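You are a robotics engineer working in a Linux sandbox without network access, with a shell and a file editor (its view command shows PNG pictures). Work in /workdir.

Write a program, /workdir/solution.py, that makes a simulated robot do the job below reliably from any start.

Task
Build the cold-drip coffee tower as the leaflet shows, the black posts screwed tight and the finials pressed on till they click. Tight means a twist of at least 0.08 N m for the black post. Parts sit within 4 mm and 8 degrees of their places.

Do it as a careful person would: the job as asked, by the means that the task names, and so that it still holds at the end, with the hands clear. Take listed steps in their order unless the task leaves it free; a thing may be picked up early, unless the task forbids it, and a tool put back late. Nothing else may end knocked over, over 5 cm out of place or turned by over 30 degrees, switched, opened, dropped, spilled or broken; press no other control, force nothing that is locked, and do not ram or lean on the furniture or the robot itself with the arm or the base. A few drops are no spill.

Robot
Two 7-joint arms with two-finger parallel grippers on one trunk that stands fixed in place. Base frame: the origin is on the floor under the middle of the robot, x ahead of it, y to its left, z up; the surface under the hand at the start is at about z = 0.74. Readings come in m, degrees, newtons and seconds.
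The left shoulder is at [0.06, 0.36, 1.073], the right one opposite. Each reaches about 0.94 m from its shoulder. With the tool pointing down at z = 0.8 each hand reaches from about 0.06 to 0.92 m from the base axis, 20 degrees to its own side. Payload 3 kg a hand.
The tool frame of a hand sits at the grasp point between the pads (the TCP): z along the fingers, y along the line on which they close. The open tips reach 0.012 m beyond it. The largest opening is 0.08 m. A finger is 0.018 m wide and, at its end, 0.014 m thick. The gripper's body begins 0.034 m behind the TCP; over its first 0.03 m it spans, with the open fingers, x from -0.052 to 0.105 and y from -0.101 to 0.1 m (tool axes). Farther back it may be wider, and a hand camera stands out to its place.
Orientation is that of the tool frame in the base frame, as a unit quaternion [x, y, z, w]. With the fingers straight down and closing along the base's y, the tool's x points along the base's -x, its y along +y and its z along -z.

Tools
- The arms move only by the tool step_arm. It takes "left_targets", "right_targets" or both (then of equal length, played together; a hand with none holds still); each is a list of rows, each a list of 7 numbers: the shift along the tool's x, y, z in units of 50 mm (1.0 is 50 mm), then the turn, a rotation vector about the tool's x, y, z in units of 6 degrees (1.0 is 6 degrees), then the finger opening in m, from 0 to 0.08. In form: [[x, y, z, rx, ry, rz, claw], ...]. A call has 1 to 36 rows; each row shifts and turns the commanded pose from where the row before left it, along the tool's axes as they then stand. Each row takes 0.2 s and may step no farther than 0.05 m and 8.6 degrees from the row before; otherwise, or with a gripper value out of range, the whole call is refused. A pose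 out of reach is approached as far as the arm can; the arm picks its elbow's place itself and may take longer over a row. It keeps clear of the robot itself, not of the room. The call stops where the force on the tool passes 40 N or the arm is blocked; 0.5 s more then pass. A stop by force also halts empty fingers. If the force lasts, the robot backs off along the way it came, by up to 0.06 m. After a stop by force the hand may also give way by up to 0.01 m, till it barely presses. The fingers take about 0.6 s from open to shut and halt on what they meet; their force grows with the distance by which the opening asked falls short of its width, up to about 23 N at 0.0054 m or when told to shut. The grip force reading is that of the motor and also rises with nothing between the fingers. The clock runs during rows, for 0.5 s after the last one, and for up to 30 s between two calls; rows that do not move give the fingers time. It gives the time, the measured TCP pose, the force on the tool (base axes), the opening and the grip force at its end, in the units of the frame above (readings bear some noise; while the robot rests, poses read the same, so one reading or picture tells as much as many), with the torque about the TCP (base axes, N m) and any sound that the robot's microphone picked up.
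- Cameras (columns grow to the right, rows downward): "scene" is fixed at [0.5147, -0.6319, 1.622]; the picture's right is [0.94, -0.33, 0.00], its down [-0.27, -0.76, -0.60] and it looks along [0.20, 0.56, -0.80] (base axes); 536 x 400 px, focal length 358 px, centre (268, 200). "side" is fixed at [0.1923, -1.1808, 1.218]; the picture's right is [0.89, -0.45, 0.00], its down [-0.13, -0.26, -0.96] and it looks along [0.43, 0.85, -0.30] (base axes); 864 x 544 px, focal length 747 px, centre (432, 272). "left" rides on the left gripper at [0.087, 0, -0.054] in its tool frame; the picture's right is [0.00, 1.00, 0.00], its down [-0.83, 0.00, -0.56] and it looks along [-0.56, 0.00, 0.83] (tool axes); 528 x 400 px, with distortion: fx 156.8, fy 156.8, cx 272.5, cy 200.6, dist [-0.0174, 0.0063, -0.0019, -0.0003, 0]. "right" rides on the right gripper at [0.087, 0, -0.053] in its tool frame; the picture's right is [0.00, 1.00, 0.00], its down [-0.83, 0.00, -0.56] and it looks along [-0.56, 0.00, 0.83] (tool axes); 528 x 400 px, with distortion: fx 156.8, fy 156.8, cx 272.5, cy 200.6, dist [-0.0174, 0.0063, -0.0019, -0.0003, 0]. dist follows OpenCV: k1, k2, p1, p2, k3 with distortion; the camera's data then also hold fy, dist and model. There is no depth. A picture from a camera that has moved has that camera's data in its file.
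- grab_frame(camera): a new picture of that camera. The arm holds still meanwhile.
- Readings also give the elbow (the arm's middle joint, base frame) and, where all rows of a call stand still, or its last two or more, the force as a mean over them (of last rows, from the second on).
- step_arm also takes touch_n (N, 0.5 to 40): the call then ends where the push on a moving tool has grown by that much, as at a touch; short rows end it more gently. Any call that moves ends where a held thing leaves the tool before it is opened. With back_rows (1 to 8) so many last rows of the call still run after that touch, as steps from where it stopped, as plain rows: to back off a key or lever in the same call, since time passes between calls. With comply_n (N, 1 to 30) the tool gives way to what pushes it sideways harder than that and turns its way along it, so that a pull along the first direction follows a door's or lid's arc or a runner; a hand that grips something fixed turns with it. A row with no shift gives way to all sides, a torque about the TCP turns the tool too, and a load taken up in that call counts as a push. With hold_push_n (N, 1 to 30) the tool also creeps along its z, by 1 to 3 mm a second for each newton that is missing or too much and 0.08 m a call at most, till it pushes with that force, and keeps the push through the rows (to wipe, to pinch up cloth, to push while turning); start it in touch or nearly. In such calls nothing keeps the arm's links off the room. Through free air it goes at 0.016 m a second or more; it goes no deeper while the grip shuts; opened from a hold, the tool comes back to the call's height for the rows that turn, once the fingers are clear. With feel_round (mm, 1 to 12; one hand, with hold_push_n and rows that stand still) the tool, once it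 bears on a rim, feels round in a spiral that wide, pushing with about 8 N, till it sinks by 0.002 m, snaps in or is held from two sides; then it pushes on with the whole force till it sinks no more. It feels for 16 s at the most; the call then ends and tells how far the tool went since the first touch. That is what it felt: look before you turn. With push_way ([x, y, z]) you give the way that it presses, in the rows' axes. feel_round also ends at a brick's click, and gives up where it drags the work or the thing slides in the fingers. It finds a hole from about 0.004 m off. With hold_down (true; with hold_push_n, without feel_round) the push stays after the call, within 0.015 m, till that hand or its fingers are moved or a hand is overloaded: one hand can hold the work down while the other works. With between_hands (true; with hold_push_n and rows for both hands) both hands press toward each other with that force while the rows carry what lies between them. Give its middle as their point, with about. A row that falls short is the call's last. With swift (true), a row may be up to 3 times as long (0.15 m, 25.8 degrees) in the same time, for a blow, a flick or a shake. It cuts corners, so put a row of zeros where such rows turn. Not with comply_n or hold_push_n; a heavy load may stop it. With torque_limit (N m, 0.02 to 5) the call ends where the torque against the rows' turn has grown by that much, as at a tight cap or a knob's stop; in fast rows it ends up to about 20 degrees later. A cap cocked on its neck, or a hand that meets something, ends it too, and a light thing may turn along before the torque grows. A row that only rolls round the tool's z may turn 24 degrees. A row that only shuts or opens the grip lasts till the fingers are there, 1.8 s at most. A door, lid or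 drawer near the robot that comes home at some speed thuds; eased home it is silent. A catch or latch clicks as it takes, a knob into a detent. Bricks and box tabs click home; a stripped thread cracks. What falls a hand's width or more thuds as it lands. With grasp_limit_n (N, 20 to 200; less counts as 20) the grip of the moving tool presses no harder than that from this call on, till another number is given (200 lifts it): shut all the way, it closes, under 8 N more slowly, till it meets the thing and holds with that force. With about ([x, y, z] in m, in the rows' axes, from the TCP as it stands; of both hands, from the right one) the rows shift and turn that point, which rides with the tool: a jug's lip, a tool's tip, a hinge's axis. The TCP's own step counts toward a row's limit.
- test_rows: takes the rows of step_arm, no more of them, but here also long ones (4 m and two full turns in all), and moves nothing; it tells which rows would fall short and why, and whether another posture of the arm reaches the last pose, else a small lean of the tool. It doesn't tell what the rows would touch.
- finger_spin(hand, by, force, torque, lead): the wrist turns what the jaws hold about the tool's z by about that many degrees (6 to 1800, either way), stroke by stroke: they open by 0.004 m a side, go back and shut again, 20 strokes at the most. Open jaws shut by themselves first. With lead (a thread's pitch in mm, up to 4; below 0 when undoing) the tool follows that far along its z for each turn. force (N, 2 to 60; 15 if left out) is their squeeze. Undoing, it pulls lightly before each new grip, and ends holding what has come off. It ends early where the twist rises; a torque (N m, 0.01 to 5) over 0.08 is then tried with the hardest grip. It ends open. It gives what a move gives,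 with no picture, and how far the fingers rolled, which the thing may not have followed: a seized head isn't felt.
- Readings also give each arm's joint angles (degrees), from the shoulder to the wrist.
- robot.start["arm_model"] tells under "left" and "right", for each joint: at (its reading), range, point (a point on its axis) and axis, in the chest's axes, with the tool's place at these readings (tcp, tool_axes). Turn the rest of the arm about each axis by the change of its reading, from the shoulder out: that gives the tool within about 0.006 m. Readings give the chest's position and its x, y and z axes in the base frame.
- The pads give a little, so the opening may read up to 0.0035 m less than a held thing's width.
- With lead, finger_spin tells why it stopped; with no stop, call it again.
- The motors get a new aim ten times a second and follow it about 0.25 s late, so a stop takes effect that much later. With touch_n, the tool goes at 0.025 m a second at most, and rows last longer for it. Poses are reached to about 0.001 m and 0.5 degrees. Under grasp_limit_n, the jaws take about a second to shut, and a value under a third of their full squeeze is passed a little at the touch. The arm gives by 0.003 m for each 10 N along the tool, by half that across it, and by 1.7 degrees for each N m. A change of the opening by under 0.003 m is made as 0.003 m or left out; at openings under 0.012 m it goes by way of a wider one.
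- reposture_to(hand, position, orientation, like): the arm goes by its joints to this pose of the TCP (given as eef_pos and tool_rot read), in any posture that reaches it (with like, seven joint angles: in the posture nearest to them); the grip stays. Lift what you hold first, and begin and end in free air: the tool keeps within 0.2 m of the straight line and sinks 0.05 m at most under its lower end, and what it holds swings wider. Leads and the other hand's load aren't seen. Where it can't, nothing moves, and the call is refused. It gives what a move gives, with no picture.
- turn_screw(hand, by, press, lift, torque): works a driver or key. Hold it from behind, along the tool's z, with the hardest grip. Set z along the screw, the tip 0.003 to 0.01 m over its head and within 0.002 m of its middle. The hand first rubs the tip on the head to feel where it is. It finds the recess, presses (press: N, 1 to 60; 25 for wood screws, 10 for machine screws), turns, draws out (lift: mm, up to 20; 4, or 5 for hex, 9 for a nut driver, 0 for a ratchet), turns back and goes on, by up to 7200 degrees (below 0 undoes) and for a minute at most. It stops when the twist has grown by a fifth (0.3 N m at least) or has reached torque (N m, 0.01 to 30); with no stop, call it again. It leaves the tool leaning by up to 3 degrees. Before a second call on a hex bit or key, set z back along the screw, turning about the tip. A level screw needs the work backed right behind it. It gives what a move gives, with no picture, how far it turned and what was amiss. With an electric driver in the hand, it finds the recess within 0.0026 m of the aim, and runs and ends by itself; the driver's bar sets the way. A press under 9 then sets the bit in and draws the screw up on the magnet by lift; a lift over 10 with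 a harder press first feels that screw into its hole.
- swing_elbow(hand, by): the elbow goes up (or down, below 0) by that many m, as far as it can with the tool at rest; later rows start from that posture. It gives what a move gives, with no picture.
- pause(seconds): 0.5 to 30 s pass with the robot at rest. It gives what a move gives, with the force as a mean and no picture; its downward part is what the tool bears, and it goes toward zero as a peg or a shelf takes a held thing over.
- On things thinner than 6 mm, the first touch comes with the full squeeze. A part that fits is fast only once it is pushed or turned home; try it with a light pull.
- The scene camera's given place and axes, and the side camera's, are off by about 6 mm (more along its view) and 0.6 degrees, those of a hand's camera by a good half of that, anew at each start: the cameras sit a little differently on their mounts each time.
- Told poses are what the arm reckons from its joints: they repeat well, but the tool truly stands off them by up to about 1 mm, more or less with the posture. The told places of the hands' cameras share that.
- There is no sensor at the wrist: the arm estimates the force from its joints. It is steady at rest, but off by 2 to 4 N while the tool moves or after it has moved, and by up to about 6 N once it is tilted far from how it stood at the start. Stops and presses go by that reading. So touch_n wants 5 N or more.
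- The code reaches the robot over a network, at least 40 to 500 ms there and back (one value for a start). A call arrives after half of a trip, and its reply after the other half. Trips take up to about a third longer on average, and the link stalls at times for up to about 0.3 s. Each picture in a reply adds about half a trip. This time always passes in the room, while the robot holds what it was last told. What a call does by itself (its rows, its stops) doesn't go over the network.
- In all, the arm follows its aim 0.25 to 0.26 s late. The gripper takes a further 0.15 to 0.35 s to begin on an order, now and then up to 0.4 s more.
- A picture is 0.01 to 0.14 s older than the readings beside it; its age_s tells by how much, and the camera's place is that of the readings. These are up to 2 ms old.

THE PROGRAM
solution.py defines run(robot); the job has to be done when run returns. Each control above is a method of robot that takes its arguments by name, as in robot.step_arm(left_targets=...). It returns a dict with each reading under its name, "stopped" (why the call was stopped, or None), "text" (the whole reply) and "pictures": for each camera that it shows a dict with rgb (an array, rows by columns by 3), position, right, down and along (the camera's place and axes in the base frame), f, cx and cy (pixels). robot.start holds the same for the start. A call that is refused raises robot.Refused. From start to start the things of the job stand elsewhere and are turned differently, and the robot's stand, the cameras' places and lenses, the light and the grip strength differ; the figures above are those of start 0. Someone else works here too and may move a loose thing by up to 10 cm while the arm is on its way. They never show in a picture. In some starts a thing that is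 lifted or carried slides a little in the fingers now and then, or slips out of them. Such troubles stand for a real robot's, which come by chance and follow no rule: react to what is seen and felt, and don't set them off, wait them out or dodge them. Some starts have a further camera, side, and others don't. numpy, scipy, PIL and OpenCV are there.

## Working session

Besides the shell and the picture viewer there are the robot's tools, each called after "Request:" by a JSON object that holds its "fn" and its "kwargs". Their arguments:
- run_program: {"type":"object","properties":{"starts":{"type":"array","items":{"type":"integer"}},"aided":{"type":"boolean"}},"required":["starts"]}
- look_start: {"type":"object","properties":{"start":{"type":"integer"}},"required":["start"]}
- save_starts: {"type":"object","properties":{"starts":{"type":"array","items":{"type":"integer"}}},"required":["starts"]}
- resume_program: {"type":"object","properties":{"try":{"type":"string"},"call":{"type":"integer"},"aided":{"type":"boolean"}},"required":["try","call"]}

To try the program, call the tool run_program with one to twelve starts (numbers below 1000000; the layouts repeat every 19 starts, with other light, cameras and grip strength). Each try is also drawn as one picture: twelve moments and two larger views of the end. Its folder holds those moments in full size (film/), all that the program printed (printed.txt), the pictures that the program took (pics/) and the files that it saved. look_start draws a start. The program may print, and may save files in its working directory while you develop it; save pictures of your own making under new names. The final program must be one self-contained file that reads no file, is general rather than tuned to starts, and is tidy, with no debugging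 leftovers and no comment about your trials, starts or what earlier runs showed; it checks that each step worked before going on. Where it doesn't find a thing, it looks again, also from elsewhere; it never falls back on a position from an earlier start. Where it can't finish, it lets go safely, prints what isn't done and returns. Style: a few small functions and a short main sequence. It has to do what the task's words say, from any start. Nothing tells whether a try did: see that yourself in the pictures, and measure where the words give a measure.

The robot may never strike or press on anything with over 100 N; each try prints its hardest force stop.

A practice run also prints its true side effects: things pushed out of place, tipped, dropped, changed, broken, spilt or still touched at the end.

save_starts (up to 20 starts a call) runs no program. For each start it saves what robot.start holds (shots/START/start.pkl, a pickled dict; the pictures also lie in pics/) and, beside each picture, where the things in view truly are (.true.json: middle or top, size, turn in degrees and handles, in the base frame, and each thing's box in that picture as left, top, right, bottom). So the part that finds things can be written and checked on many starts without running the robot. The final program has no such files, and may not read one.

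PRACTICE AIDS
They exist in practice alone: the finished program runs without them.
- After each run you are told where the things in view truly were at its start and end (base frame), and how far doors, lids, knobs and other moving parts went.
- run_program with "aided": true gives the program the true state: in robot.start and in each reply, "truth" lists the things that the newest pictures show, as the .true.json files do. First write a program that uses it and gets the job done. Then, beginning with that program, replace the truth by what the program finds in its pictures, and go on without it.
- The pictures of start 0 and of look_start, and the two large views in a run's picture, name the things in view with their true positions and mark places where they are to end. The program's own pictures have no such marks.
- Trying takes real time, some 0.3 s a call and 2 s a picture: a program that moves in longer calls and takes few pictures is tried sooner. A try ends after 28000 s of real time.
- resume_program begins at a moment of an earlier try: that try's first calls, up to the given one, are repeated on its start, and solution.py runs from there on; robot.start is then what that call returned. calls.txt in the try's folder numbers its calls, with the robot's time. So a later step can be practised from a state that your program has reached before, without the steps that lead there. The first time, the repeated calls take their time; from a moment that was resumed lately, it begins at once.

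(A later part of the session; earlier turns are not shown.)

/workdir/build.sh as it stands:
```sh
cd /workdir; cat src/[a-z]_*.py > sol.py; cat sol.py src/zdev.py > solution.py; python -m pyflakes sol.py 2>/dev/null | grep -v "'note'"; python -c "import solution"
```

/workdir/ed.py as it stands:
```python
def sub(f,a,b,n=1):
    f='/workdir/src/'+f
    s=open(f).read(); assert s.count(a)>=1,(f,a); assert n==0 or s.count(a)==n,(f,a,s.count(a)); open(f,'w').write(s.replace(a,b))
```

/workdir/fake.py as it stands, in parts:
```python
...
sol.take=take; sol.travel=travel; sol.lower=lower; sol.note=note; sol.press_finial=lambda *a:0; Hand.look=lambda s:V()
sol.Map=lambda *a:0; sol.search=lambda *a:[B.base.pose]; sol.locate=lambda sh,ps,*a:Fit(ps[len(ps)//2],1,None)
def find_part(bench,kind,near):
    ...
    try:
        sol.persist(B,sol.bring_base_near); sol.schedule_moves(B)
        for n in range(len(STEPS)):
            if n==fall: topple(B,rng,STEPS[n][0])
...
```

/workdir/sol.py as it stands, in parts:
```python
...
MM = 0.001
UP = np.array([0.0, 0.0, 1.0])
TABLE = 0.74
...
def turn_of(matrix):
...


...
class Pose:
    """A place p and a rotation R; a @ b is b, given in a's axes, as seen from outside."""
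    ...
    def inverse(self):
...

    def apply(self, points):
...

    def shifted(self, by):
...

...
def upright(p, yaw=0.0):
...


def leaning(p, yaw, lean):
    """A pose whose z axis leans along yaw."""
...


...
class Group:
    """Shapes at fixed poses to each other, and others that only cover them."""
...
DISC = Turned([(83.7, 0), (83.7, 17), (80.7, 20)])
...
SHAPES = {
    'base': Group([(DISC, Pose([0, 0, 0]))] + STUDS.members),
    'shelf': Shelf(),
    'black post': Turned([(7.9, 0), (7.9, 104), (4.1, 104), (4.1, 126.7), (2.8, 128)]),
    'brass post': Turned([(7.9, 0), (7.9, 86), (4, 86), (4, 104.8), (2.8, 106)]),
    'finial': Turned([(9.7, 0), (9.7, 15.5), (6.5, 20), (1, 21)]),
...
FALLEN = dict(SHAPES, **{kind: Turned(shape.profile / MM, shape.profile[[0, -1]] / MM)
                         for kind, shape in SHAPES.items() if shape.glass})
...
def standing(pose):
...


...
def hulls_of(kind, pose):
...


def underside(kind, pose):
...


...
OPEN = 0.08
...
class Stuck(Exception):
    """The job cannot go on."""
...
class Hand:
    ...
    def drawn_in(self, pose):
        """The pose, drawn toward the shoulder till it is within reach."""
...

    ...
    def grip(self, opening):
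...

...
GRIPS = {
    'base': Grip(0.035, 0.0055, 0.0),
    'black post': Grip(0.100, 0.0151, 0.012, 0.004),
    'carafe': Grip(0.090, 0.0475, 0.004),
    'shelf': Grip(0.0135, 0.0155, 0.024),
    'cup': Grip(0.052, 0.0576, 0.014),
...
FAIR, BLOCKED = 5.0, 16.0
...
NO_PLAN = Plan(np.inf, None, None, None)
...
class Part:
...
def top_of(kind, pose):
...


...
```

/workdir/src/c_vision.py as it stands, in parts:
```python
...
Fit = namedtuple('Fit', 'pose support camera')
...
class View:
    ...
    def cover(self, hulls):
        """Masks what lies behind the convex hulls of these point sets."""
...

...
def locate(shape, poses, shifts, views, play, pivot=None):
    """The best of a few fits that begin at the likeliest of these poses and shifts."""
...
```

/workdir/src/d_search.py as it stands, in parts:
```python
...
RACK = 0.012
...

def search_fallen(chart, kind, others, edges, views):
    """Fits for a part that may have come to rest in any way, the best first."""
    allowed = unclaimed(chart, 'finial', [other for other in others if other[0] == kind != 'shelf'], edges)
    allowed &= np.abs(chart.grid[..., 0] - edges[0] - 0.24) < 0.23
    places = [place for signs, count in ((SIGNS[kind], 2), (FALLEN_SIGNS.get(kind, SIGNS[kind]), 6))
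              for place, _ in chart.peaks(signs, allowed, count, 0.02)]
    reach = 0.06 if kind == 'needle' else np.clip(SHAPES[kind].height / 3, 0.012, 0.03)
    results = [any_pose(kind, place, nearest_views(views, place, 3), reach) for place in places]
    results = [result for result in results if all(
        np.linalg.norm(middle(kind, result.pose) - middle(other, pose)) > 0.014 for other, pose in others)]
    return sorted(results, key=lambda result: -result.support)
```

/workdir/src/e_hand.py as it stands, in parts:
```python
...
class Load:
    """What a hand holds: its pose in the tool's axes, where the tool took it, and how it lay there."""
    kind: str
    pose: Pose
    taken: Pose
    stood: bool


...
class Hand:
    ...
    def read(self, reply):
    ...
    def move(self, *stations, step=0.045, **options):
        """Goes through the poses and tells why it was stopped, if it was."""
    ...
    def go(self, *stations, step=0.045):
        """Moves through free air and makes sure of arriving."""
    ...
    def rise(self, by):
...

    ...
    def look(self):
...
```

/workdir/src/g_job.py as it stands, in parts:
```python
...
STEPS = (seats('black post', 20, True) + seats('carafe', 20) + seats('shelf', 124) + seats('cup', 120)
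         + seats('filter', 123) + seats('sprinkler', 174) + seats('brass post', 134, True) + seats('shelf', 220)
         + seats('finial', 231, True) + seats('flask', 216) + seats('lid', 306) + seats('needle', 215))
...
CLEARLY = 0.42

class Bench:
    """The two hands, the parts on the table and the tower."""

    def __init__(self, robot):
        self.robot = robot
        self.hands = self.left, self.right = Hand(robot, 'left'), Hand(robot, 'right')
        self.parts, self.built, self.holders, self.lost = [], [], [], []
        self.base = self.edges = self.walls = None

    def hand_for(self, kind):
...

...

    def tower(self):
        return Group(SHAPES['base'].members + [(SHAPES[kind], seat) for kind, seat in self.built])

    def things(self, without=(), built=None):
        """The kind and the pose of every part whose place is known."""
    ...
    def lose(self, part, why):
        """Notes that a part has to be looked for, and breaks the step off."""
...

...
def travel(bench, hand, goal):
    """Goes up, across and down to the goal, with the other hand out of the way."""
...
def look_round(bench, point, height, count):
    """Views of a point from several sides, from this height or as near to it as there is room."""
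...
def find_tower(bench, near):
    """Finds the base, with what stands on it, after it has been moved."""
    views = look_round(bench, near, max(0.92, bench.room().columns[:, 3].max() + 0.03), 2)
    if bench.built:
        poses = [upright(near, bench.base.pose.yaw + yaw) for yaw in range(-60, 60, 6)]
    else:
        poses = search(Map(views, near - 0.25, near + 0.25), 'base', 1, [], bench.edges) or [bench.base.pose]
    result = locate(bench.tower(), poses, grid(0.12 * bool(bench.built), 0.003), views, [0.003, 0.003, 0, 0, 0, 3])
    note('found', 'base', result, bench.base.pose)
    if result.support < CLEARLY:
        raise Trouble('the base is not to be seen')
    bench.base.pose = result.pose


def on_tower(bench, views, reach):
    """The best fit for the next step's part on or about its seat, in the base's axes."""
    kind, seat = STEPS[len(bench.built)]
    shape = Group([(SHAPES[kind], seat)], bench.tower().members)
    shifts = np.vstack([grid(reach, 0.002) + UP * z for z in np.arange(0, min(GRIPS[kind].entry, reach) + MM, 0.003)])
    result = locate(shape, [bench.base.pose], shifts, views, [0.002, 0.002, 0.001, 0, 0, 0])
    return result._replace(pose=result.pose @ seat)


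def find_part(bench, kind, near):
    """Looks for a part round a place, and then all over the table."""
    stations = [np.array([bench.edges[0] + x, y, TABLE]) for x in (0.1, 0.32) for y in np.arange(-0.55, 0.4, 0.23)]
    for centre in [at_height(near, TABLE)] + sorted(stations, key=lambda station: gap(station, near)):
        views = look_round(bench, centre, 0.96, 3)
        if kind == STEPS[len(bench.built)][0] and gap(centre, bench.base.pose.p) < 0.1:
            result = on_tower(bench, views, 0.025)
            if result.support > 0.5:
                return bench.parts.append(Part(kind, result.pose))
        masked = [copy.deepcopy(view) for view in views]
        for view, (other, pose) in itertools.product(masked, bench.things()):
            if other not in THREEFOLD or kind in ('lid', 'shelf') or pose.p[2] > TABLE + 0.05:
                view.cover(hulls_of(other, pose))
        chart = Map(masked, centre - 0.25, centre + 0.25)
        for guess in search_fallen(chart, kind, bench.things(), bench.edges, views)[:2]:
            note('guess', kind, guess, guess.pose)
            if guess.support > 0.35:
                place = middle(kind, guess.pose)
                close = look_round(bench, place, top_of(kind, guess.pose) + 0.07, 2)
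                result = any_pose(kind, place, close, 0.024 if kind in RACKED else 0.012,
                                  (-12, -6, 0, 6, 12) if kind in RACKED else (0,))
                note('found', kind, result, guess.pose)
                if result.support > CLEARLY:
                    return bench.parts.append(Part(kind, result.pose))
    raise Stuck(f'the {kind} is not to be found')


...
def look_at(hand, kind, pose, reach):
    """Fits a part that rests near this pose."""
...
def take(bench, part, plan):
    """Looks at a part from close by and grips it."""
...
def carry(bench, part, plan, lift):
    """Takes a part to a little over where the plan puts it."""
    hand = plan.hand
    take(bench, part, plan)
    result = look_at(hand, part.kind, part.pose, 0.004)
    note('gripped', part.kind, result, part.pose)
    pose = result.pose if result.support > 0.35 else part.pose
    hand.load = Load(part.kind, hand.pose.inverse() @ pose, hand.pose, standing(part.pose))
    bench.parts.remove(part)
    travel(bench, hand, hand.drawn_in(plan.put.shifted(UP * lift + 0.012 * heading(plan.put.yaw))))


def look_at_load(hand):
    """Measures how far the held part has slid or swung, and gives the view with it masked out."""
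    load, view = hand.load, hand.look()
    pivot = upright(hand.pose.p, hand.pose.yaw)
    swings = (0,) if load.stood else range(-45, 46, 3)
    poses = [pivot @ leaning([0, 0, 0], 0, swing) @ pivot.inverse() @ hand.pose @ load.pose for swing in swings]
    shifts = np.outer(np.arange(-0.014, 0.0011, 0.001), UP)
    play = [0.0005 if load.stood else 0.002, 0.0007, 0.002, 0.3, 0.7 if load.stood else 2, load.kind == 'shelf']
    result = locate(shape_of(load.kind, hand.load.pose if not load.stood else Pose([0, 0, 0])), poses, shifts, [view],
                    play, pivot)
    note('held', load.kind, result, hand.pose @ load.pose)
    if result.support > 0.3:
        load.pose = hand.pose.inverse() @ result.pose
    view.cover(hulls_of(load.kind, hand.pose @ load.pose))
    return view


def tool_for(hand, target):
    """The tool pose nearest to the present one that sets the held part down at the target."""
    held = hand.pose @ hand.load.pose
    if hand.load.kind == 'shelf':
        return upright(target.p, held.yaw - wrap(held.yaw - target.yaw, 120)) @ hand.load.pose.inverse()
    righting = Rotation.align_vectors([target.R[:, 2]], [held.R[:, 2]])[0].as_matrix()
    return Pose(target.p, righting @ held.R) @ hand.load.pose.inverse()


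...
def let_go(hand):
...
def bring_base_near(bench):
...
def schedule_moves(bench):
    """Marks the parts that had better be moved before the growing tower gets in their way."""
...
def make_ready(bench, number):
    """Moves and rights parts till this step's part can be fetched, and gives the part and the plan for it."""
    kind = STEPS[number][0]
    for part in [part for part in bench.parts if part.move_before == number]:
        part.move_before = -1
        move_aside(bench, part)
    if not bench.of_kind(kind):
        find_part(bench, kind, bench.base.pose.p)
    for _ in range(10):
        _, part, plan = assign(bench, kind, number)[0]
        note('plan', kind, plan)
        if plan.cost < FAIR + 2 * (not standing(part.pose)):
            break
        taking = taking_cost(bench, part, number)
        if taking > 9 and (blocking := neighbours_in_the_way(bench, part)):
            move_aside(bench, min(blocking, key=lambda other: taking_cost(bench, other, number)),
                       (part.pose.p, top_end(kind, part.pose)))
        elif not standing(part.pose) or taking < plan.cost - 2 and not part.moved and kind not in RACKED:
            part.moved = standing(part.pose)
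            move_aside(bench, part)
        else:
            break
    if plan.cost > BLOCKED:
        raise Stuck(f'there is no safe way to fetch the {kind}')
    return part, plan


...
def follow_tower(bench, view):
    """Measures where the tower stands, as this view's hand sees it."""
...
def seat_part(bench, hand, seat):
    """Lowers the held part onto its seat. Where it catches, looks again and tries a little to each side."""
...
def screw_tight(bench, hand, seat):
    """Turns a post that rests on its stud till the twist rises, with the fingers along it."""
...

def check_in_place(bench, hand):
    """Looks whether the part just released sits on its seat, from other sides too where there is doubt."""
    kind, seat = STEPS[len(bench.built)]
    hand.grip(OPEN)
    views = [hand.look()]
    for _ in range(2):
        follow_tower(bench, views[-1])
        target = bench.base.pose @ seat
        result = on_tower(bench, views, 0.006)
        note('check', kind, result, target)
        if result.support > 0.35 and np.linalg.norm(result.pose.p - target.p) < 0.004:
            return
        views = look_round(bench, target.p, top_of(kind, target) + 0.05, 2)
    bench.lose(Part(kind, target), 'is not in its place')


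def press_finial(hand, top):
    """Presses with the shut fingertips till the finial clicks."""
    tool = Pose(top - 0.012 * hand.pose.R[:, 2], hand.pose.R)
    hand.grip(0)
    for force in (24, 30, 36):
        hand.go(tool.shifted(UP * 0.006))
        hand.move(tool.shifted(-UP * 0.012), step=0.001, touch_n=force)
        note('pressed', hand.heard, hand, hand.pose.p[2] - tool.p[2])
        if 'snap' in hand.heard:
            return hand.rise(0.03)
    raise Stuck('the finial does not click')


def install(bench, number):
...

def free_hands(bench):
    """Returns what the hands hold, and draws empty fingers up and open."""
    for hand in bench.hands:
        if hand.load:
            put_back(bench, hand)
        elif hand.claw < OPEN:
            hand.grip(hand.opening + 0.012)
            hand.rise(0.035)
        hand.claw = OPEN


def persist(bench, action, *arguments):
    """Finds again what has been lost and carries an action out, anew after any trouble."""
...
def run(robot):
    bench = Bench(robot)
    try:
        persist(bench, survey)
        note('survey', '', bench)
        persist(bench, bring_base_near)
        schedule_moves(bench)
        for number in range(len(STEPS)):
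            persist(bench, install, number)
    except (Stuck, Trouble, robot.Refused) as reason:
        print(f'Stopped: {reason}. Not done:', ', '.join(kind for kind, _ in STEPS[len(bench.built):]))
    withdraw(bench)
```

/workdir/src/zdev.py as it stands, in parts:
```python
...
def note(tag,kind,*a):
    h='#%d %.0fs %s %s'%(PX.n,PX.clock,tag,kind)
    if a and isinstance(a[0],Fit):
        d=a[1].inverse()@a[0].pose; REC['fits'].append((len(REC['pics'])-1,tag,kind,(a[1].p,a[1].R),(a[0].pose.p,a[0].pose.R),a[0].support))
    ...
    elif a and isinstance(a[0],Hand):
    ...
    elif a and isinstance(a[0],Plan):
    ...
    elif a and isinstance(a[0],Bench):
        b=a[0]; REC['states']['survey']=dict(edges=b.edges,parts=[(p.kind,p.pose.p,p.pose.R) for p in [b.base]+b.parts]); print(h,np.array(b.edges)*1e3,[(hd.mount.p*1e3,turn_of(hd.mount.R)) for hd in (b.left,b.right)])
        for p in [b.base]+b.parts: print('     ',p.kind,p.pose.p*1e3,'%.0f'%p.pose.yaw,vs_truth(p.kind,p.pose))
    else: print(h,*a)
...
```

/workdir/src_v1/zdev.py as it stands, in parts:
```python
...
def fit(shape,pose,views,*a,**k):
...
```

```bash
cd /workdir && python - <<'E'
from ed import sub
sub('e_hand.py','''    """What a hand holds: its pose in the tool's axes, where the tool took it, and how it lay there."""
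    kind: str
    pose: Pose
''','''    """What a hand holds: its pose in the tool's axes, now and at first, where the tool took it, and how it lay."""
    kind: str
    pose: Pose
    gripped: Pose
''')
sub('g_job.py','''    hand = plan.hand
    take(bench, part, plan)
    result = look_at(hand, part.kind, part.pose, 0.004)
    note('gripped', part.kind, result, part.pose)
    pose = result.pose if result.support > 0.35 else part.pose
    hand.load = Load(part.kind, hand.pose.inverse() @ pose, hand.pose, standing(part.pose))
''','''    hand, centred = plan.hand, plan.take.inverse() @ part.pose
    take(bench, part, plan)
    held = hand.pose.inverse() @ part.pose
    held.p[1] = centred.p[1]
    hand.load = Load(part.kind, held, held, hand.pose, standing(part.pose))
''')
s=open('src/g_job.py').read()
a=s.index("def look_at_load"); b=s.index("def tool_for")
s=s[:a]+'''def look_at_load(hand):
    """Measures how far the held part has slid or swung, and gives the view with it masked out."""
    load, view = hand.load, hand.look()
    shape, pivot = (SHAPES if load.stood else FALLEN)[load.kind], upright(hand.pose.p, hand.pose.yaw)
    play = [0.0005 if load.stood else 0.002, 0.0007, 0.002, 0.3, 0.7 if load.stood else 2, load.kind == 'shelf']
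    poses = [pivot @ leaning([0, 0, 0], 0, swing) @ pivot.inverse() @ hand.pose @ load.gripped
             for swing in ((0,) if load.stood else range(-45, 46, 3))]
    still = fit(shape, hand.pose @ load.pose, [view], play, pivot=pivot)
    slid = locate(shape, poses, np.outer(np.arange(-0.014, 0.0011, MM), UP), [view], play, pivot)
    result = slid if slid.support > max(CLEARLY, still.support + 0.15) else still
    note('held', load.kind, result, hand.pose @ load.pose)
    if result.support > 0.35:
        load.pose = hand.pose.inverse() @ result.pose
    view.cover(hulls_of(load.kind, hand.pose @ load.pose))
    return view


'''+s[b:]
open('src/g_job.py','w').write(s)
sub('g_job.py','''    for force in (24, 30, 36):
        hand.go(tool.shifted(UP * 0.006))
        hand.move(tool.shifted(-UP * 0.012), step=0.001, touch_n=force)
        note('pressed', hand.heard, hand, hand.pose.p[2] - tool.p[2])
        if 'snap' in hand.heard:
            return hand.rise(0.03)
''','''    hand.go(tool.shifted(UP * 0.006))
    for force in (24, 29, 34):
        hand.move(tool.shifted(-UP * 0.028), step=0.0012, touch_n=force)
        note('pressed', hand.heard, hand, hand.pose.p[2] - tool.p[2])
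        hand.go(tool.shifted(UP * 0.012))
        if 'snap' in hand.heard:
            return
''')
sub('g_job.py','''                if result.support > CLEARLY:
                    return bench.parts.append(Part(kind, result.pose))
''','''                if result.support > CLEARLY:
                    return bench.parts.append(Part(kind, settled(kind, result.pose)))
''')
sub('d_search.py','''def search_fallen(''','''def settled(kind, pose):
    """The pose, made to rest squarely on the table, a holder or the base where it nearly does."""
    if pose.lean < 5:
        pose = upright(pose.p, pose.yaw)
    drop = min(TABLE + np.array([0, RACK, DISC.height]) - underside(kind, pose), key=abs)
    return pose.shifted(UP * drop * (abs(drop) < 0.003))


def search_fallen(''')
sub('zdev.py',"[(hd.mount.p*1e3,turn_of(hd.mount.R)) for hd","[(hd.mount.p*1e3,turn_of(hd.mount.R),hd.offset*1e3) for hd")
E
sh build.sh; grep -n "does not get" -B8 -A8 runs/013_start59/log.txt | cut -c1-200
```

```text
183-#321 937s gripped finial pic 86 sup 0.71 moved [0.2 1.  0. ] [0. 0. 0.] 
184-#324 948s held finial pic 87 sup 0.44 moved [0.2 0.1 1.5] [ 0.  0. -0.] 
185-#324 948s tower base pic 87 sup 0.62 moved [-0.1 -1.2  0. ] [0.  0.  0.3] err [1.6 0.3 0. ] tilt 0 yaw 0.4
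186-   #326 952s step_arm  {'stopped in row 9 (right hand)': "the force on the tool changed by as much as was asked; the commanded pose now lies on the row's line, as far along as the tool got"}
187-#326 952s down finial f [0.9 0.8 2. ] open 18.5 height 2.2
188-#330 957s tower base pic 88 sup 0.65 moved [ 0.1 -0.2  0. ] [ 0.   0.  -0.1] err [1.7 0.1 0. ] tilt 0 yaw 0.4
189-#330 957s check finial pic 88 sup 0.82 moved [ 1.8 -0.3  0.1] [ 0.  0. -0.] 
190-#333 965s pressed  f [ 0.4  0.7 18.8] open 0.0 height 0.2
191:Trying again: the right arm does not get to [ 0.7 -0.1  1. ].
192-===== #344 982s plan finial cost 0.29 right take [728.9 -61.9 989.9] yaw 40 pitch 0 put [729.4 -61.5 987. ] yaw 20 pitch 0
193-#346 987s take finial pic 92 sup 0.62 moved [-1.6  0.3  0. ] [ 0.  0. -0.] 
194-#350 992s gripped finial pic 93 sup 0.80 moved [1.1 1.  0. ] [ 0.  0. -0.] 
195-#353 996s held finial pic 94 sup 0.88 moved [-0.1  0.5 -0.2] [ 0. -0. -0.] 
196-#353 996s tower base pic 94 sup 0.53 moved [-1.1  1.3  0. ] [0.  0.  0.3] err [0.6 1.5 0. ] tilt 0 yaw 0.7
197-   #355 1001s step_arm  {'stopped in row 9 (right hand)': "the force on the tool changed by as much as was asked; the commanded pose now lies on the row's line, as far along as the tool got"}
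198-#355 1001s down finial f [-1.3  0.8  2.3] open 18.5 height 2.7
199-#359 1005s tower base pic 95 sup 0.57 moved [ 0.3 -0.3  0. ] [ 0.   0.  -0.1] err [0.9 1.2 0. ] tilt 0 yaw 0.6
```

```bash
cd /workdir && python - <<'E'
from ed import sub
s=open('src/g_job.py').read()
a=s.index("def check_in_place"); b=s.index("def free_hands")
s=s[:a]+'''def check_in_place(bench, hand, number):
    """Looks whether the part just released sits on its seat, from other sides too where there is doubt."""
    kind, seat = STEPS[number]
    hand.grip(OPEN)
    views = [hand.look()]
    for again in (True, False):
        follow_tower(bench, views[-1])
        target = bench.base.pose @ seat
        result = on_tower(bench, number, views, 0.006)
        note('check', kind, result, target)
        if result.support > 0.35 and np.linalg.norm(result.pose.p - target.p) < 0.004:
            return
        if again:
            views = look_round(bench, target.p, top_of(kind, target) + 0.05, 2)
    bench.built.pop()
    bench.lose(Part(kind, target), 'is not in its place')


def press_finial(hand, top):
    """Presses with the shut fingertips till the finial clicks."""
    tool = Pose(top - 0.012 * hand.pose.R[:, 2], hand.pose.R)
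    hand.grip(0)
    for force in (24, 29, 34):
        hand.go(tool.shifted(UP * 0.006))
        stopped = hand.move(tool.shifted(-UP * 0.028), step=0.0012, touch_n=force)
        note('pressed', hand.heard, hand, hand.pose.p[2] - tool.p[2])
        hand.rise(0.02 if stopped else 0.045)
        if 'snap' in hand.heard:
            return
    raise Stuck('the finial does not click')


def return_over_tower(bench, hand):
    over = hand.drawn_in(bench.base.pose @ bench.over)
    if np.linalg.norm(over.p - hand.pose.p) > 0.01:
        travel(bench, hand, over)


def install(bench, number):
    """One step of the leaflet. After trouble, a part that is on its seat already stays there."""
    kind, seat = STEPS[number]
    hand = bench.hand_for(kind)
    if len(bench.built) == number:
        if number == 0:
            bring_base_near(bench)
            schedule_moves(bench)
        carry(bench, *make_ready(bench, number), GRIPS[kind].entry + 0.012)
        hand.heard = ''
        seat_part(bench, hand, seat)
        if kind == 'black post':
            screw_tight(bench, hand, bench.base.pose @ seat)
        bench.built.append((kind, seat))
        let_go(hand)
        bench.over = bench.base.pose.inverse() @ hand.pose
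    return_over_tower(bench, hand)
    check_in_place(bench, hand, number)
    if kind == 'finial':
        return_over_tower(bench, hand)
        press_finial(hand, (bench.base.pose @ seat).apply(UP * (SHAPES[kind].height + GRIPS[kind].rest)))


'''+s[b:]
open('src/g_job.py','w').write(s)
sub('g_job.py','''        persist(bench, bring_base_near)
        schedule_moves(bench)
''','')
sub('g_job.py','''def on_tower(bench, views, reach):
    """The best fit for the next step's part on or about its seat, in the base's axes."""
    kind, seat = STEPS[len(bench.built)]
    shape = Group([(SHAPES[kind], seat)], bench.tower().members)
''','''def on_tower(bench, number, views, reach):
    """The best fit for a step's part on or about its seat."""
    kind, seat = STEPS[number]
    shape = Group([(SHAPES[kind], seat)], tower_of(STEPS[:number]).members)
''')
sub('g_job.py',"on_tower(bench, views, 0.025)","on_tower(bench, len(bench.built), views, 0.025)")
sub('g_job.py','''    def tower(self):
        return Group(SHAPES['base'].members + [(SHAPES[kind], seat) for kind, seat in self.built])

''','')
sub('g_job.py','''class Bench:''','''def tower_of(steps):
    return Group(SHAPES['base'].members + [(SHAPES[kind], seat) for kind, seat in steps])


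class Bench:''')
sub('g_job.py',"bench.tower()","tower_of(bench.built)",0)
sub('g_job.py',"self.base = self.edges = self.walls = None","self.base = self.edges = self.walls = self.over = None")
sub('g_job.py','''        else:
            break
    if plan.cost > BLOCKED:
''','''        else:
            break
        plan = NO_PLAN
    if plan.cost > BLOCKED:
''')
s=open('fake.py').read()
s=s.replace("        sol.persist(B,sol.bring_base_near); sol.schedule_moves(B)\n","")
s=s.replace("sol.Map=lambda *a:0;","sol.fit=lambda sh,p,*a,**k:Fit(p,1,None); sol.Map=lambda *a:0;")
open('fake.py','w').write(s)
E
sh build.sh; OMP_NUM_THREADS=1 python fake.py 0 1 2 3 4 5 6 7 8 9 > f1.txt & OMP_NUM_THREADS=1 python fake.py 10 11 12 13 14 15 16 17 18 > f2.txt; wait; cat f1.txt f2.txt | cut -c1-250
```

```text
0 409s cpu20/1.7 slide base 0.0 p0 l81mm 
1 447s cpu22/1.6 aside carafe 0.0 p0 r480mm; slide base 0.6 p0 r130mm; plan sprinkler 2.7 p21; aside shelf 1.6 p14 l239mm 
2 426s cpu18/1.0 slide base 0.0 p0 r10mm; aside carafe 2.3 p21 r310mm; plan lid 2.7 p14 
3 390s cpu21/1.6  
4 408s cpu17/1.1 slide base 0.3 p0 l58mm 
5 405s cpu18/1.5 slide base 0.1 p0 l36mm; plan lid 2.6 p21 
6 469s cpu34/1.5 aside sprinkler 0.0 p0 r181mm; slide base 1.0 p0 r133mm; aside carafe 1.8 p14 r412mm; aside finial 2.9 p28 r165mm; aside finial 3.1 p28 r128mm 
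7 406s cpu22/1.4 slide base 0.0 p0 l28mm 
8 406s cpu19/1.1 aside finial 2.0 p14 r172mm 
9 397s cpu22/1.1 aside finial 1.8 p7 r260mm; plan finial 2.6 p21 
10 448s cpu22/1.7 slide base 0.0 p0 l85mm; aside filter 5.8 p42 r244mm; plan cup 2.6 p21 
11 452s cpu26/1.4 aside cup 0.0 p0 r228mm; aside finial 0.0 p0 r442mm; slide base 0.2 p0 r184mm; aside carafe 2.4 p21 r226mm; plan flask 2.4 p21 
12 386s cpu24/1.9  
13 374s cpu23/1.9  
14 406s cpu21/1.6 slide base 0.1 p0 l22mm 
15 375s cpu22/2.1  
16 416s cpu21/1.3 aside finial 2.3 p21 r340mm; aside filter 1.9 p14 r100mm 
17 398s cpu21/1.5 slide base 0.1 p0 r36mm 
18 436s cpu18/1.2 aside shelf 0.0 p0 r63mm; slide base 0.2 p0 r166mm; aside carafe 1.6 p14 r209mm; plan finial 2.6 p21; plan finial 3.9 p14 
```

```bash
cd /workdir && cat > mon.sh <<'E'
while true; do echo "$(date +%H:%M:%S) $(free -m | awk '/Mem/{print $3,$7}') $(ps -eo rss,comm | awk '/python/{n++; s+=$1; if($1>m)m=$1} END{print n,int(s/1024),int(m/1024)}')"; sleep 10; done
E
(nohup sh mon.sh > mon.txt 2>&1 &)
```

```text
(no output)
```

Request:
{"fn": "run_program", "kwargs": {"starts": [58,62,63,73,75,57,64,67,68,60], "aided": true}}

```text
start 58: the program ran to its end; ended at 857 s after 324 calls; force stops 0; side effects: none; picture: runs/014_start58/film.png
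truly, at the start (base frame, m): tower base middle [0.759, -0.125, 0.756], turned 29.0 degrees; three-armed shelf middle [0.644, 0.113, 0.745], turned 74.0 degrees; three-armed shelf middle [0.828, 0.079, 0.745], turned 86.0 degrees; brass post middle [0.766, 0.256, 0.805], turned -99.0 degrees; brass post middle [0.825, 0.247, 0.805], turned -99.0 degrees; brass post middle [0.884, 0.237, 0.805], turned -99.0 degrees; small carafe middle [0.579, -0.077, 0.784], turned 75.0 degrees; grounds cup middle [0.674, -0.458, 0.77], turned -27.0 degrees; ceramic filter middle [0.553, -0.285, 0.765], turned -123.0 degrees; sprinkler plate middle [0.892, -0.487, 0.747], turned -96.0 degrees; water flask middle [0.843, -0.312, 0.788], turned 149.0 degrees; flask lid middle [0.564, -0.389, 0.748], turned 28.0 degrees; drip needle middle [0.695, -0.342, 0.813], turned -84.0 degrees; black post middle [0.773, 0.307, 0.816], turned -99.0 degrees; brass finial middle [0.733, -0.278, 0.75], turned -83.0 degrees; black post middle [0.833, 0.298, 0.816], turned -99.0 degrees
truly, at the end (base frame, m): tower base middle [0.661, -0.061, 0.756], turned 54.0 degrees; three-armed shelf middle [0.648, -0.052, 0.869], turned 54.0 degrees; three-armed shelf middle [0.66, -0.077, 0.965], turned 174.0 degrees; brass post middle [0.72, -0.035, 0.927], turned -123.0 degrees; brass post middle [0.609, -0.023, 0.927], turned -125.0 degrees; brass post middle [0.654, -0.125, 0.927], turned -75.0 degrees; small carafe middle [0.661, -0.061, 0.804], turned 68.0 degrees; grounds cup middle [0.661, -0.061, 0.89], turned 47.0 degrees; ceramic filter middle [0.661, -0.061, 0.888], turned -109.0 degrees; sprinkler plate middle [0.661, -0.061, 0.922], turned 117.0 degrees; water flask middle [0.843, -0.312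, 0.788], turned 149.0 degrees; flask lid middle [0.564, -0.389, 0.748], turned 28.0 degrees; drip needle middle [0.695, -0.342, 0.813], turned -84.0 degrees; black post middle [0.609, -0.023, 0.824], turned -79.0 degrees; brass finial middle [0.609, -0.023, 0.981], turned -59.0 degrees; black post middle [0.719, -0.035, 0.824], turned -74.0 degrees

start 62: the program ran to its end; ended at 983 s after 353 calls; force stops 0; side effects: none; picture: runs/014_start62/film.png
truly, at the start (base frame, m): tower base middle [0.681, -0.071, 0.756], turned -91.0 degrees; three-armed shelf middle [0.467, 0.164, 0.745], turned 75.0 degrees; three-armed shelf middle [0.751, 0.109, 0.745], turned -95.0 degrees; brass post middle [0.635, 0.232, 0.805], turned -63.0 degrees; brass post middle [0.688, 0.259, 0.805], turned -63.0 degrees; brass post middle [0.742, 0.286, 0.805], turned -63.0 degrees; small carafe middle [0.787, -0.247, 0.784], turned 6.0 degrees; grounds cup middle [0.484, -0.5, 0.77], turned -88.0 degrees; ceramic filter middle [0.502, -0.013, 0.765], turned -50.0 degrees; sprinkler plate middle [0.542, -0.201, 0.747], turned 86.0 degrees; water flask middle [0.713, -0.614, 0.788], turned -175.0 degrees; flask lid middle [0.894, -0.42, 0.748], turned -16.0 degrees; drip needle middle [0.675, -0.355, 0.813], turned -106.0 degrees; black post middle [0.611, 0.278, 0.816], turned -63.0 degrees; brass finial middle [0.441, -0.206, 0.75], turned -102.0 degrees; black post middle [0.665, 0.305, 0.816], turned -63.0 degrees
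truly, at the end (base frame, m): tower base middle [0.657, -0.047, 0.756], turned -84.0 degrees; three-armed shelf middle [0.651, -0.061, 0.965], turned 156.0 degrees; three-armed shelf middle [0.673, -0.045, 0.869], turned -84.0 degrees; brass post middle [0.721, -0.04, 0.927], turned -127.0 degrees; brass post middle [0.62, 0.005, 0.927], turned -97.0 degrees; brass post middle [0.631, -0.106, 0.927], turned -177.0 degrees; small carafe middle [0.657, -0.047, 0.804], turned 18.0 degrees; grounds cup middle [0.658, -0.046, 0.89], turned -43.0 degrees; ceramic filter middle [0.657, -0.045, 0.888], turned -55.0 degrees; sprinkler plate middle [0.657, -0.046, 0.922], turned 92.0 degrees; water flask middle [0.658, -0.046, 1.004], turned -130.0 degrees; flask lid middle [0.658, -0.046, 1.054], turned -170.0 degrees; drip needle middle [0.657, -0.046, 1.017], turned -80.0 degrees; black post middle [0.721, -0.041, 0.824], turned -86.0 degrees; brass finial middle [0.62, 0.005, 0.981], turned -86.0 degrees; black post middle [0.619, 0.005, 0.824], turned -86.0 degrees

start 63: the program ran to its end; ended at 972 s after 384 calls; force stops 0; side effects: none; picture: runs/014_start63/film.png
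truly, at the start (base frame, m): tower base middle [0.786, -0.08, 0.756], turned -92.0 degrees; three-armed shelf middle [0.638, 0.122, 0.745], turned 89.0 degrees; three-armed shelf middle [0.824, 0.108, 0.745], turned -101.0 degrees; brass post middle [0.633, 0.234, 0.805], turned -76.0 degrees; brass post middle [0.692, 0.248, 0.805], turned -76.0 degrees; brass post middle [0.75, 0.263, 0.805], turned -76.0 degrees; small carafe middle [0.889, -0.294, 0.784], turned -150.0 degrees; grounds cup middle [0.568, -0.416, 0.77], turned -67.0 degrees; ceramic filter middle [0.644, -0.22, 0.765], turned 0.0 degrees; sprinkler plate middle [0.582, -0.085, 0.747], turned 49.0 degrees; water flask middle [0.808, -0.421, 0.788], turned 5.0 degrees; flask lid middle [0.694, -0.576, 0.748], turned 57.0 degrees; drip needle middle [0.652, -0.34, 0.813], turned -80.0 degrees; black post middle [0.621, 0.284, 0.816], turned -76.0 degrees; brass finial middle [0.696, -0.213, 0.75], turned 138.0 degrees; black post middle [0.679, 0.299, 0.816], turned -76.0 degrees
truly, at the end (base frame, m): tower base middle [0.681, -0.026, 0.756], turned -62.0 degrees; three-armed shelf middle [0.667, -0.016, 0.965], turned 58.0 degrees; three-armed shelf middle [0.695, -0.018, 0.869], turned -62.0 degrees; brass post middle [0.679, -0.089, 0.927], turned -157.0 degrees; brass post middle [0.626, 0.008, 0.927], turned -77.0 degrees; brass post middle [0.737, 0.005, 0.927], turned -78.0 degrees; small carafe middle [0.681, -0.024, 0.804], turned 138.0 degrees; grounds cup middle [0.682, -0.025, 0.89], turned -39.0 degrees; ceramic filter middle [0.681, -0.025, 0.888], turned -11.0 degrees; sprinkler plate middle [0.681, -0.025, 0.922], turned 43.0 degrees; water flask middle [0.681, -0.025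, 1.004], turned 33.0 degrees; flask lid middle [0.682, -0.025, 1.054], turned 105.0 degrees; drip needle middle [0.682, -0.026, 1.017], turned -52.0 degrees; black post middle [0.737, 0.005, 0.824], turned -88.0 degrees; brass finial middle [0.626, 0.009, 0.981], turned -167.0 degrees; black post middle [0.626, 0.008, 0.824], turned -88.0 degrees

start 73: the program ran to its end; ended at 978 s after 377 calls; force stops 0; side effects: none; picture: runs/014_start73/film.png
truly, at the start (base frame, m): tower base middle [0.692, -0.029, 0.756], turned -86.0 degrees; three-armed shelf middle [0.539, 0.267, 0.745], turned -85.0 degrees; three-armed shelf middle [0.732, 0.147, 0.745], turned 171.0 degrees; brass post middle [0.695, 0.317, 0.805], turned -107.0 degrees; brass post middle [0.753, 0.3, 0.805], turned -107.0 degrees; brass post middle [0.81, 0.282, 0.805], turned -107.0 degrees; small carafe middle [0.647, -0.18, 0.784], turned -92.0 degrees; grounds cup middle [0.712, -0.374, 0.77], turned -5.0 degrees; ceramic filter middle [0.853, -0.15, 0.765], turned -136.0 degrees; sprinkler plate middle [0.51, -0.444, 0.747], turned 66.0 degrees; water flask middle [0.53, -0.143, 0.788], turned -120.0 degrees; flask lid middle [0.717, -0.488, 0.748], turned 74.0 degrees; drip needle middle [0.68, -0.28, 0.813], turned -84.0 degrees; black post middle [0.711, 0.367, 0.816], turned -107.0 degrees; brass finial middle [0.535, 0.026, 0.75], turned -46.0 degrees; black post middle [0.768, 0.349, 0.816], turned -107.0 degrees
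truly, at the end (base frame, m): tower base middle [0.692, -0.028, 0.756], turned -85.0 degrees; three-armed shelf middle [0.685, -0.043, 0.869], turned 155.0 degrees; three-armed shelf middle [0.685, -0.042, 0.965], turned 155.0 degrees; brass post middle [0.756, -0.022, 0.927], turned -112.0 degrees; brass post middle [0.665, -0.086, 0.927], turned -35.0 degrees; brass post middle [0.655, 0.025, 0.927], turned -123.0 degrees; small carafe middle [0.692, -0.028, 0.804], turned -146.0 degrees; grounds cup middle [0.693, -0.028, 0.89], turned 51.0 degrees; ceramic filter middle [0.693, -0.029, 0.888], turned 31.0 degrees; sprinkler plate middle [0.693, -0.028, 0.922], turned 100.0 degrees; water flask middle [0.53, -0.143, 0.788], turned -120.0 degrees; flask lid middle [0.717, -0.488, 0.748], turned 74.0 degrees; drip needle middle [0.68, -0.28, 0.813], turned -84.0 degrees; black post middle [0.665, -0.086, 0.824], turned 47.0 degrees; brass finial middle [0.756, -0.022, 0.981], turned -41.0 degrees; black post middle [0.655, 0.024, 0.824], turned -72.0 degrees

start 75: the program ran to its end; ended at 1110 s after 413 calls; force stops 0; side effects: none; picture: runs/014_start75/film.png
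truly, at the start (base frame, m): tower base middle [0.808, -0.124, 0.756], turned -82.0 degrees; three-armed shelf middle [0.553, 0.315, 0.745], turned 18.0 degrees; three-armed shelf middle [0.637, 0.074, 0.745], turned 155.0 degrees; brass post middle [0.69, 0.266, 0.805], turned -98.0 degrees; brass post middle [0.749, 0.258, 0.805], turned -98.0 degrees; brass post middle [0.809, 0.25, 0.805], turned -98.0 degrees; small carafe middle [0.888, -0.406, 0.784], turned 11.0 degrees; grounds cup middle [0.593, -0.302, 0.77], turned 105.0 degrees; ceramic filter middle [0.55, -0.21, 0.765], turned -128.0 degrees; sprinkler plate middle [0.766, -0.465, 0.747], turned -172.0 degrees; water flask middle [0.556, -0.409, 0.788], turned -144.0 degrees; flask lid middle [0.66, -0.439, 0.748], turned -90.0 degrees; drip needle middle [0.779, -0.307, 0.813], turned -51.0 degrees; black post middle [0.697, 0.317, 0.816], turned -98.0 degrees; brass finial middle [0.637, -0.152, 0.75], turned -8.0 degrees; black post middle [0.756, 0.309, 0.816], turned -98.0 degrees
truly, at the end (base frame, m): tower base middle [0.693, 0.011, 0.756], turned -87.0 degrees; three-armed shelf middle [0.71, 0.012, 0.965], turned -87.0 degrees; three-armed shelf middle [0.686, -0.004, 0.869], turned 153.0 degrees; brass post middle [0.757, 0.014, 0.927], turned -116.0 degrees; brass post middle [0.658, 0.065, 0.927], turned -115.0 degrees; brass post middle [0.664, -0.046, 0.927], turned -45.0 degrees; small carafe middle [0.693, 0.011, 0.804], turned -127.0 degrees; grounds cup middle [0.693, 0.01, 0.89], turned 108.0 degrees; ceramic filter middle [0.692, 0.011, 0.888], turned -117.0 degrees; sprinkler plate middle [0.693, 0.01, 0.922], turned -131.0 degrees; water flask middle [0.694, 0.011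, 1.004], turned -102.0 degrees; flask lid middle [0.695, 0.011, 1.054], turned -47.0 degrees; drip needle middle [0.695, 0.011, 1.017], turned 92.0 degrees; black post middle [0.664, -0.046, 0.824], turned -119.0 degrees; brass finial middle [0.664, -0.046, 0.981], turned -25.0 degrees; black post middle [0.658, 0.064, 0.824], turned -73.0 degrees

start 57: the program ran to its end; ended at 652 s after 191 calls; force stops 0; side effects: none; picture: runs/014_start57/film.png
truly, at the start (base frame, m): tower base middle [0.745, -0.04, 0.756], turned -86.0 degrees; three-armed shelf middle [0.561, 0.148, 0.745], turned 175.0 degrees; three-armed shelf middle [0.799, 0.153, 0.745], turned 72.0 degrees; brass post middle [0.681, 0.351, 0.805], turned -118.0 degrees; brass post middle [0.734, 0.322, 0.805], turned -118.0 degrees; brass post middle [0.787, 0.294, 0.805], turned -118.0 degrees; small carafe middle [0.579, -0.055, 0.784], turned -22.0 degrees; grounds cup middle [0.855, -0.19, 0.77], turned 39.0 degrees; ceramic filter middle [0.691, -0.198, 0.765], turned 110.0 degrees; sprinkler plate middle [0.535, -0.217, 0.747], turned -167.0 degrees; water flask middle [0.787, -0.446, 0.788], turned 136.0 degrees; flask lid middle [0.565, -0.401, 0.748], turned -80.0 degrees; drip needle middle [0.718, -0.327, 0.813], turned -82.0 degrees; black post middle [0.705, 0.397, 0.816], turned -118.0 degrees; brass finial middle [0.783, -0.221, 0.75], turned 131.0 degrees; black post middle [0.758, 0.368, 0.816], turned -118.0 degrees
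truly, at the end (base frame, m): tower base middle [0.7, 0.024, 0.756], turned -94.0 degrees; three-armed shelf middle [0.561, 0.148, 0.745], turned 175.0 degrees; three-armed shelf middle [0.693, 0.039, 0.869], turned 26.0 degrees; brass post middle [0.681, 0.351, 0.805], turned -118.0 degrees; brass post middle [0.734, 0.322, 0.805], turned -118.0 degrees; brass post middle [0.787, 0.294, 0.805], turned -118.0 degrees; small carafe middle [0.701, 0.025, 0.804], turned -56.0 degrees; grounds cup middle [0.701, 0.024, 0.89], turned -115.0 degrees; ceramic filter middle [0.7, 0.024, 0.888], turned 135.0 degrees; sprinkler plate middle [0.535, -0.217, 0.747], turned -167.0 degrees; water flask middle [0.787, -0.446, 0.788], turned 136.0 degrees; flask lid middle [0.565, -0.401, 0.748], turned -80.0 degrees; drip needle middle [0.718, -0.327, 0.813], turned -82.0 degrees; black post middle [0.664, -0.029, 0.824], turned -170.0 degrees; brass finial middle [0.783, -0.221, 0.75], turned 131.0 degrees; black post middle [0.672, 0.082, 0.824], turned -162.0 degrees

start 64: the program ran to its end; ended at 671 s after 198 calls; force stops 0; side effects: none; picture: runs/014_start64/film.png
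truly, at the start (base frame, m): tower base middle [0.689, -0.051, 0.756], turned -89.0 degrees; three-armed shelf middle [0.506, 0.157, 0.745], turned -78.0 degrees; three-armed shelf middle [0.662, 0.197, 0.745], turned -96.0 degrees; brass post middle [0.664, 0.316, 0.805], turned -66.0 degrees; brass post middle [0.719, 0.34, 0.805], turned -66.0 degrees; brass post middle [0.774, 0.365, 0.805], turned -66.0 degrees; small carafe middle [0.676, -0.211, 0.784], turned -160.0 degrees; grounds cup middle [0.514, -0.483, 0.77], turned 128.0 degrees; ceramic filter middle [0.475, -0.035, 0.765], turned 149.0 degrees; sprinkler plate middle [0.878, -0.332, 0.747], turned 103.0 degrees; water flask middle [0.746, -0.501, 0.788], turned 61.0 degrees; flask lid middle [0.507, -0.175, 0.748], turned 92.0 degrees; drip needle middle [0.659, -0.313, 0.813], turned -94.0 degrees; black post middle [0.643, 0.363, 0.816], turned -66.0 degrees; brass finial middle [0.6, -0.31, 0.75], turned -23.0 degrees; black post middle [0.698, 0.388, 0.816], turned -66.0 degrees
truly, at the end (base frame, m): tower base middle [0.672, -0.032, 0.756], turned -87.0 degrees; three-armed shelf middle [0.665, -0.047, 0.869], turned 153.0 degrees; three-armed shelf middle [0.685, 0.132, 0.745], turned -96.0 degrees; brass post middle [0.664, 0.316, 0.805], turned -66.0 degrees; brass post middle [0.719, 0.34, 0.805], turned -66.0 degrees; brass post middle [0.774, 0.365, 0.805], turned -66.0 degrees; small carafe middle [0.673, -0.032, 0.804], turned 94.0 degrees; grounds cup middle [0.672, -0.032, 0.89], turned 171.0 degrees; ceramic filter middle [0.672, -0.033, 0.888], turned 142.0 degrees; sprinkler plate middle [0.878, -0.332, 0.747], turned 103.0 degrees; water flask middle [0.746, -0.501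, 0.788], turned 61.0 degrees; flask lid middle [0.507, -0.175, 0.748], turned 92.0 degrees; drip needle middle [0.659, -0.313, 0.813], turned -94.0 degrees; black post middle [0.736, -0.028, 0.824], turned -81.0 degrees; brass finial middle [0.6, -0.31, 0.75], turned -23.0 degrees; black post middle [0.637, 0.022, 0.824], turned -91.0 degrees

start 67: the program ran to its end; ended at 960 s after 363 calls; force stops 0; side effects: none; picture: runs/014_start67/film.png
truly, at the start (base frame, m): tower base middle [0.75, -0.046, 0.756], turned -85.0 degrees; three-armed shelf middle [0.654, 0.177, 0.745], turned 111.0 degrees; three-armed shelf middle [0.833, 0.164, 0.745], turned -15.0 degrees; brass post middle [0.669, 0.312, 0.805], turned -58.0 degrees; brass post middle [0.72, 0.344, 0.805], turned -58.0 degrees; brass post middle [0.77, 0.377, 0.805], turned -58.0 degrees; small carafe middle [0.589, -0.099, 0.784], turned 112.0 degrees; grounds cup middle [0.906, -0.374, 0.77], turned -132.0 degrees; ceramic filter middle [0.891, -0.033, 0.765], turned 138.0 degrees; sprinkler plate middle [0.859, -0.254, 0.747], turned -120.0 degrees; water flask middle [0.748, -0.546, 0.788], turned 168.0 degrees; flask lid middle [0.644, -0.306, 0.748], turned 180.0 degrees; drip needle middle [0.637, -0.199, 0.813], turned -109.0 degrees; black post middle [0.641, 0.356, 0.816], turned -58.0 degrees; brass finial middle [0.682, -0.43, 0.75], turned 86.0 degrees; black post middle [0.692, 0.388, 0.816], turned -58.0 degrees
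truly, at the end (base frame, m): tower base middle [0.692, 0.012, 0.756], turned -85.0 degrees; three-armed shelf middle [0.685, -0.003, 0.965], turned 155.0 degrees; three-armed shelf middle [0.708, 0.013, 0.869], turned -85.0 degrees; brass post middle [0.756, 0.017, 0.927], turned -113.0 degrees; brass post middle [0.655, 0.064, 0.927], turned -113.0 degrees; brass post middle [0.664, -0.047, 0.927], turned -83.0 degrees; small carafe middle [0.692, 0.012, 0.804], turned 58.0 degrees; grounds cup middle [0.693, 0.013, 0.89], turned 43.0 degrees; ceramic filter middle [0.692, 0.012, 0.888], turned -107.0 degrees; sprinkler plate middle [0.692, 0.012, 0.922], turned 125.0 degrees; water flask middle [0.692, 0.012, 1.004], turned -137.0 degrees; flask lid middle [0.693, 0.011, 1.054], turned -106.0 degrees; drip needle middle [0.693, 0.012, 1.017], turned 167.0 degrees; black post middle [0.755, 0.017, 0.824], turned -83.0 degrees; brass finial middle [0.655, 0.064, 0.981], turned 151.0 degrees; black post middle [0.655, 0.064, 0.824], turned -83.0 degrees

start 68: the program ran to its end; ended at 996 s after 384 calls; force stops 0; side effects: none; picture: runs/014_start68/film.png
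truly, at the start (base frame, m): tower base middle [0.775, -0.199, 0.756], turned 152.0 degrees; three-armed shelf middle [0.575, 0.075, 0.745], turned -100.0 degrees; three-armed shelf middle [0.787, 0.069, 0.745], turned -124.0 degrees; brass post middle [0.662, 0.205, 0.805], turned -78.0 degrees; brass post middle [0.721, 0.218, 0.805], turned -78.0 degrees; brass post middle [0.78, 0.23, 0.805], turned -78.0 degrees; small carafe middle [0.909, -0.42, 0.784], turned -157.0 degrees; grounds cup middle [0.59, -0.16, 0.77], turned -98.0 degrees; ceramic filter middle [0.618, -0.275, 0.765], turned -97.0 degrees; sprinkler plate middle [0.542, -0.297, 0.747], turned 3.0 degrees; water flask middle [0.888, -0.593, 0.788], turned 122.0 degrees; flask lid middle [0.556, -0.455, 0.748], turned 32.0 degrees; drip needle middle [0.794, -0.398, 0.813], turned -109.0 degrees; black post middle [0.652, 0.256, 0.816], turned -78.0 degrees; brass finial middle [0.616, -0.067, 0.75], turned -98.0 degrees; black post middle [0.71, 0.268, 0.816], turned -78.0 degrees
truly, at the end (base frame, m): tower base middle [0.65, -0.074, 0.756], turned 161.0 degrees; three-armed shelf middle [0.666, -0.071, 0.869], turned -79.0 degrees; three-armed shelf middle [0.645, -0.089, 0.965], turned 161.0 degrees; brass post middle [0.63, -0.135, 0.927], turned -176.0 degrees; brass post middle [0.608, -0.026, 0.927], turned -88.0 degrees; brass post middle [0.713, -0.061, 0.927], turned -78.0 degrees; small carafe middle [0.65, -0.074, 0.804], turned 64.0 degrees; grounds cup middle [0.65, -0.073, 0.89], turned -96.0 degrees; ceramic filter middle [0.65, -0.073, 0.888], turned -75.0 degrees; sprinkler plate middle [0.651, -0.074, 0.922], turned 14.0 degrees; water flask middle [0.651, -0.074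, 1.004], turned -7.0 degrees; flask lid middle [0.65, -0.074, 1.054], turned 64.0 degrees; drip needle middle [0.65, -0.074, 1.017], turned -88.0 degrees; black post middle [0.608, -0.026, 0.824], turned -97.0 degrees; brass finial middle [0.608, -0.026, 0.981], turned -96.0 degrees; black post middle [0.713, -0.062, 0.824], turned -78.0 degrees

start 60: the program ran to its end; ended at 1138 s after 417 calls; force stops 0; side effects: none; picture: runs/014_start60/film.png
truly, at the start (base frame, m): tower base middle [0.717, 0.055, 0.756], turned 170.0 degrees; three-armed shelf middle [0.523, 0.068, 0.745], turned 96.0 degrees; three-armed shelf middle [0.589, 0.255, 0.745], turned -107.0 degrees; brass post middle [0.665, 0.387, 0.805], turned -64.0 degrees; brass post middle [0.718, 0.413, 0.805], turned -64.0 degrees; brass post middle [0.772, 0.439, 0.805], turned -64.0 degrees; small carafe middle [0.823, -0.28, 0.784], turned -131.0 degrees; grounds cup middle [0.511, -0.344, 0.77], turned 122.0 degrees; ceramic filter middle [0.517, -0.176, 0.765], turned -87.0 degrees; sprinkler plate middle [0.738, -0.123, 0.747], turned -168.0 degrees; water flask middle [0.769, -0.426, 0.788], turned 147.0 degrees; flask lid middle [0.633, -0.352, 0.748], turned 120.0 degrees; drip needle middle [0.66, -0.233, 0.813], turned -86.0 degrees; black post middle [0.642, 0.433, 0.816], turned -64.0 degrees; brass finial middle [0.547, -0.272, 0.75], turned -154.0 degrees; black post middle [0.696, 0.46, 0.816], turned -64.0 degrees
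truly, at the end (base frame, m): tower base middle [0.716, 0.054, 0.756], turned 170.0 degrees; three-armed shelf middle [0.704, 0.065, 0.869], turned 49.0 degrees; three-armed shelf middle [0.732, 0.06, 0.965], turned -70.0 degrees; brass post middle [0.776, 0.076, 0.927], turned -114.0 degrees; brass post middle [0.667, 0.096, 0.927], turned -115.0 degrees; brass post middle [0.704, -0.009, 0.927], turned -164.0 degrees; small carafe middle [0.716, 0.055, 0.804], turned -112.0 degrees; grounds cup middle [0.717, 0.055, 0.89], turned 151.0 degrees; ceramic filter middle [0.717, 0.054, 0.888], turned -75.0 degrees; sprinkler plate middle [0.717, 0.054, 0.922], turned -118.0 degrees; water flask middle [0.717, 0.054, 1.004], turned -83.0 degrees; flask lid middle [0.718, 0.054, 1.054], turned 8.0 degrees; drip needle middle [0.718, 0.054, 1.017], turned 80.0 degrees; black post middle [0.776, 0.076, 0.824], turned -64.0 degrees; brass finial middle [0.776, 0.076, 0.981], turned 37.0 degrees; black post middle [0.667, 0.096, 0.824], turned -74.0 degrees
```

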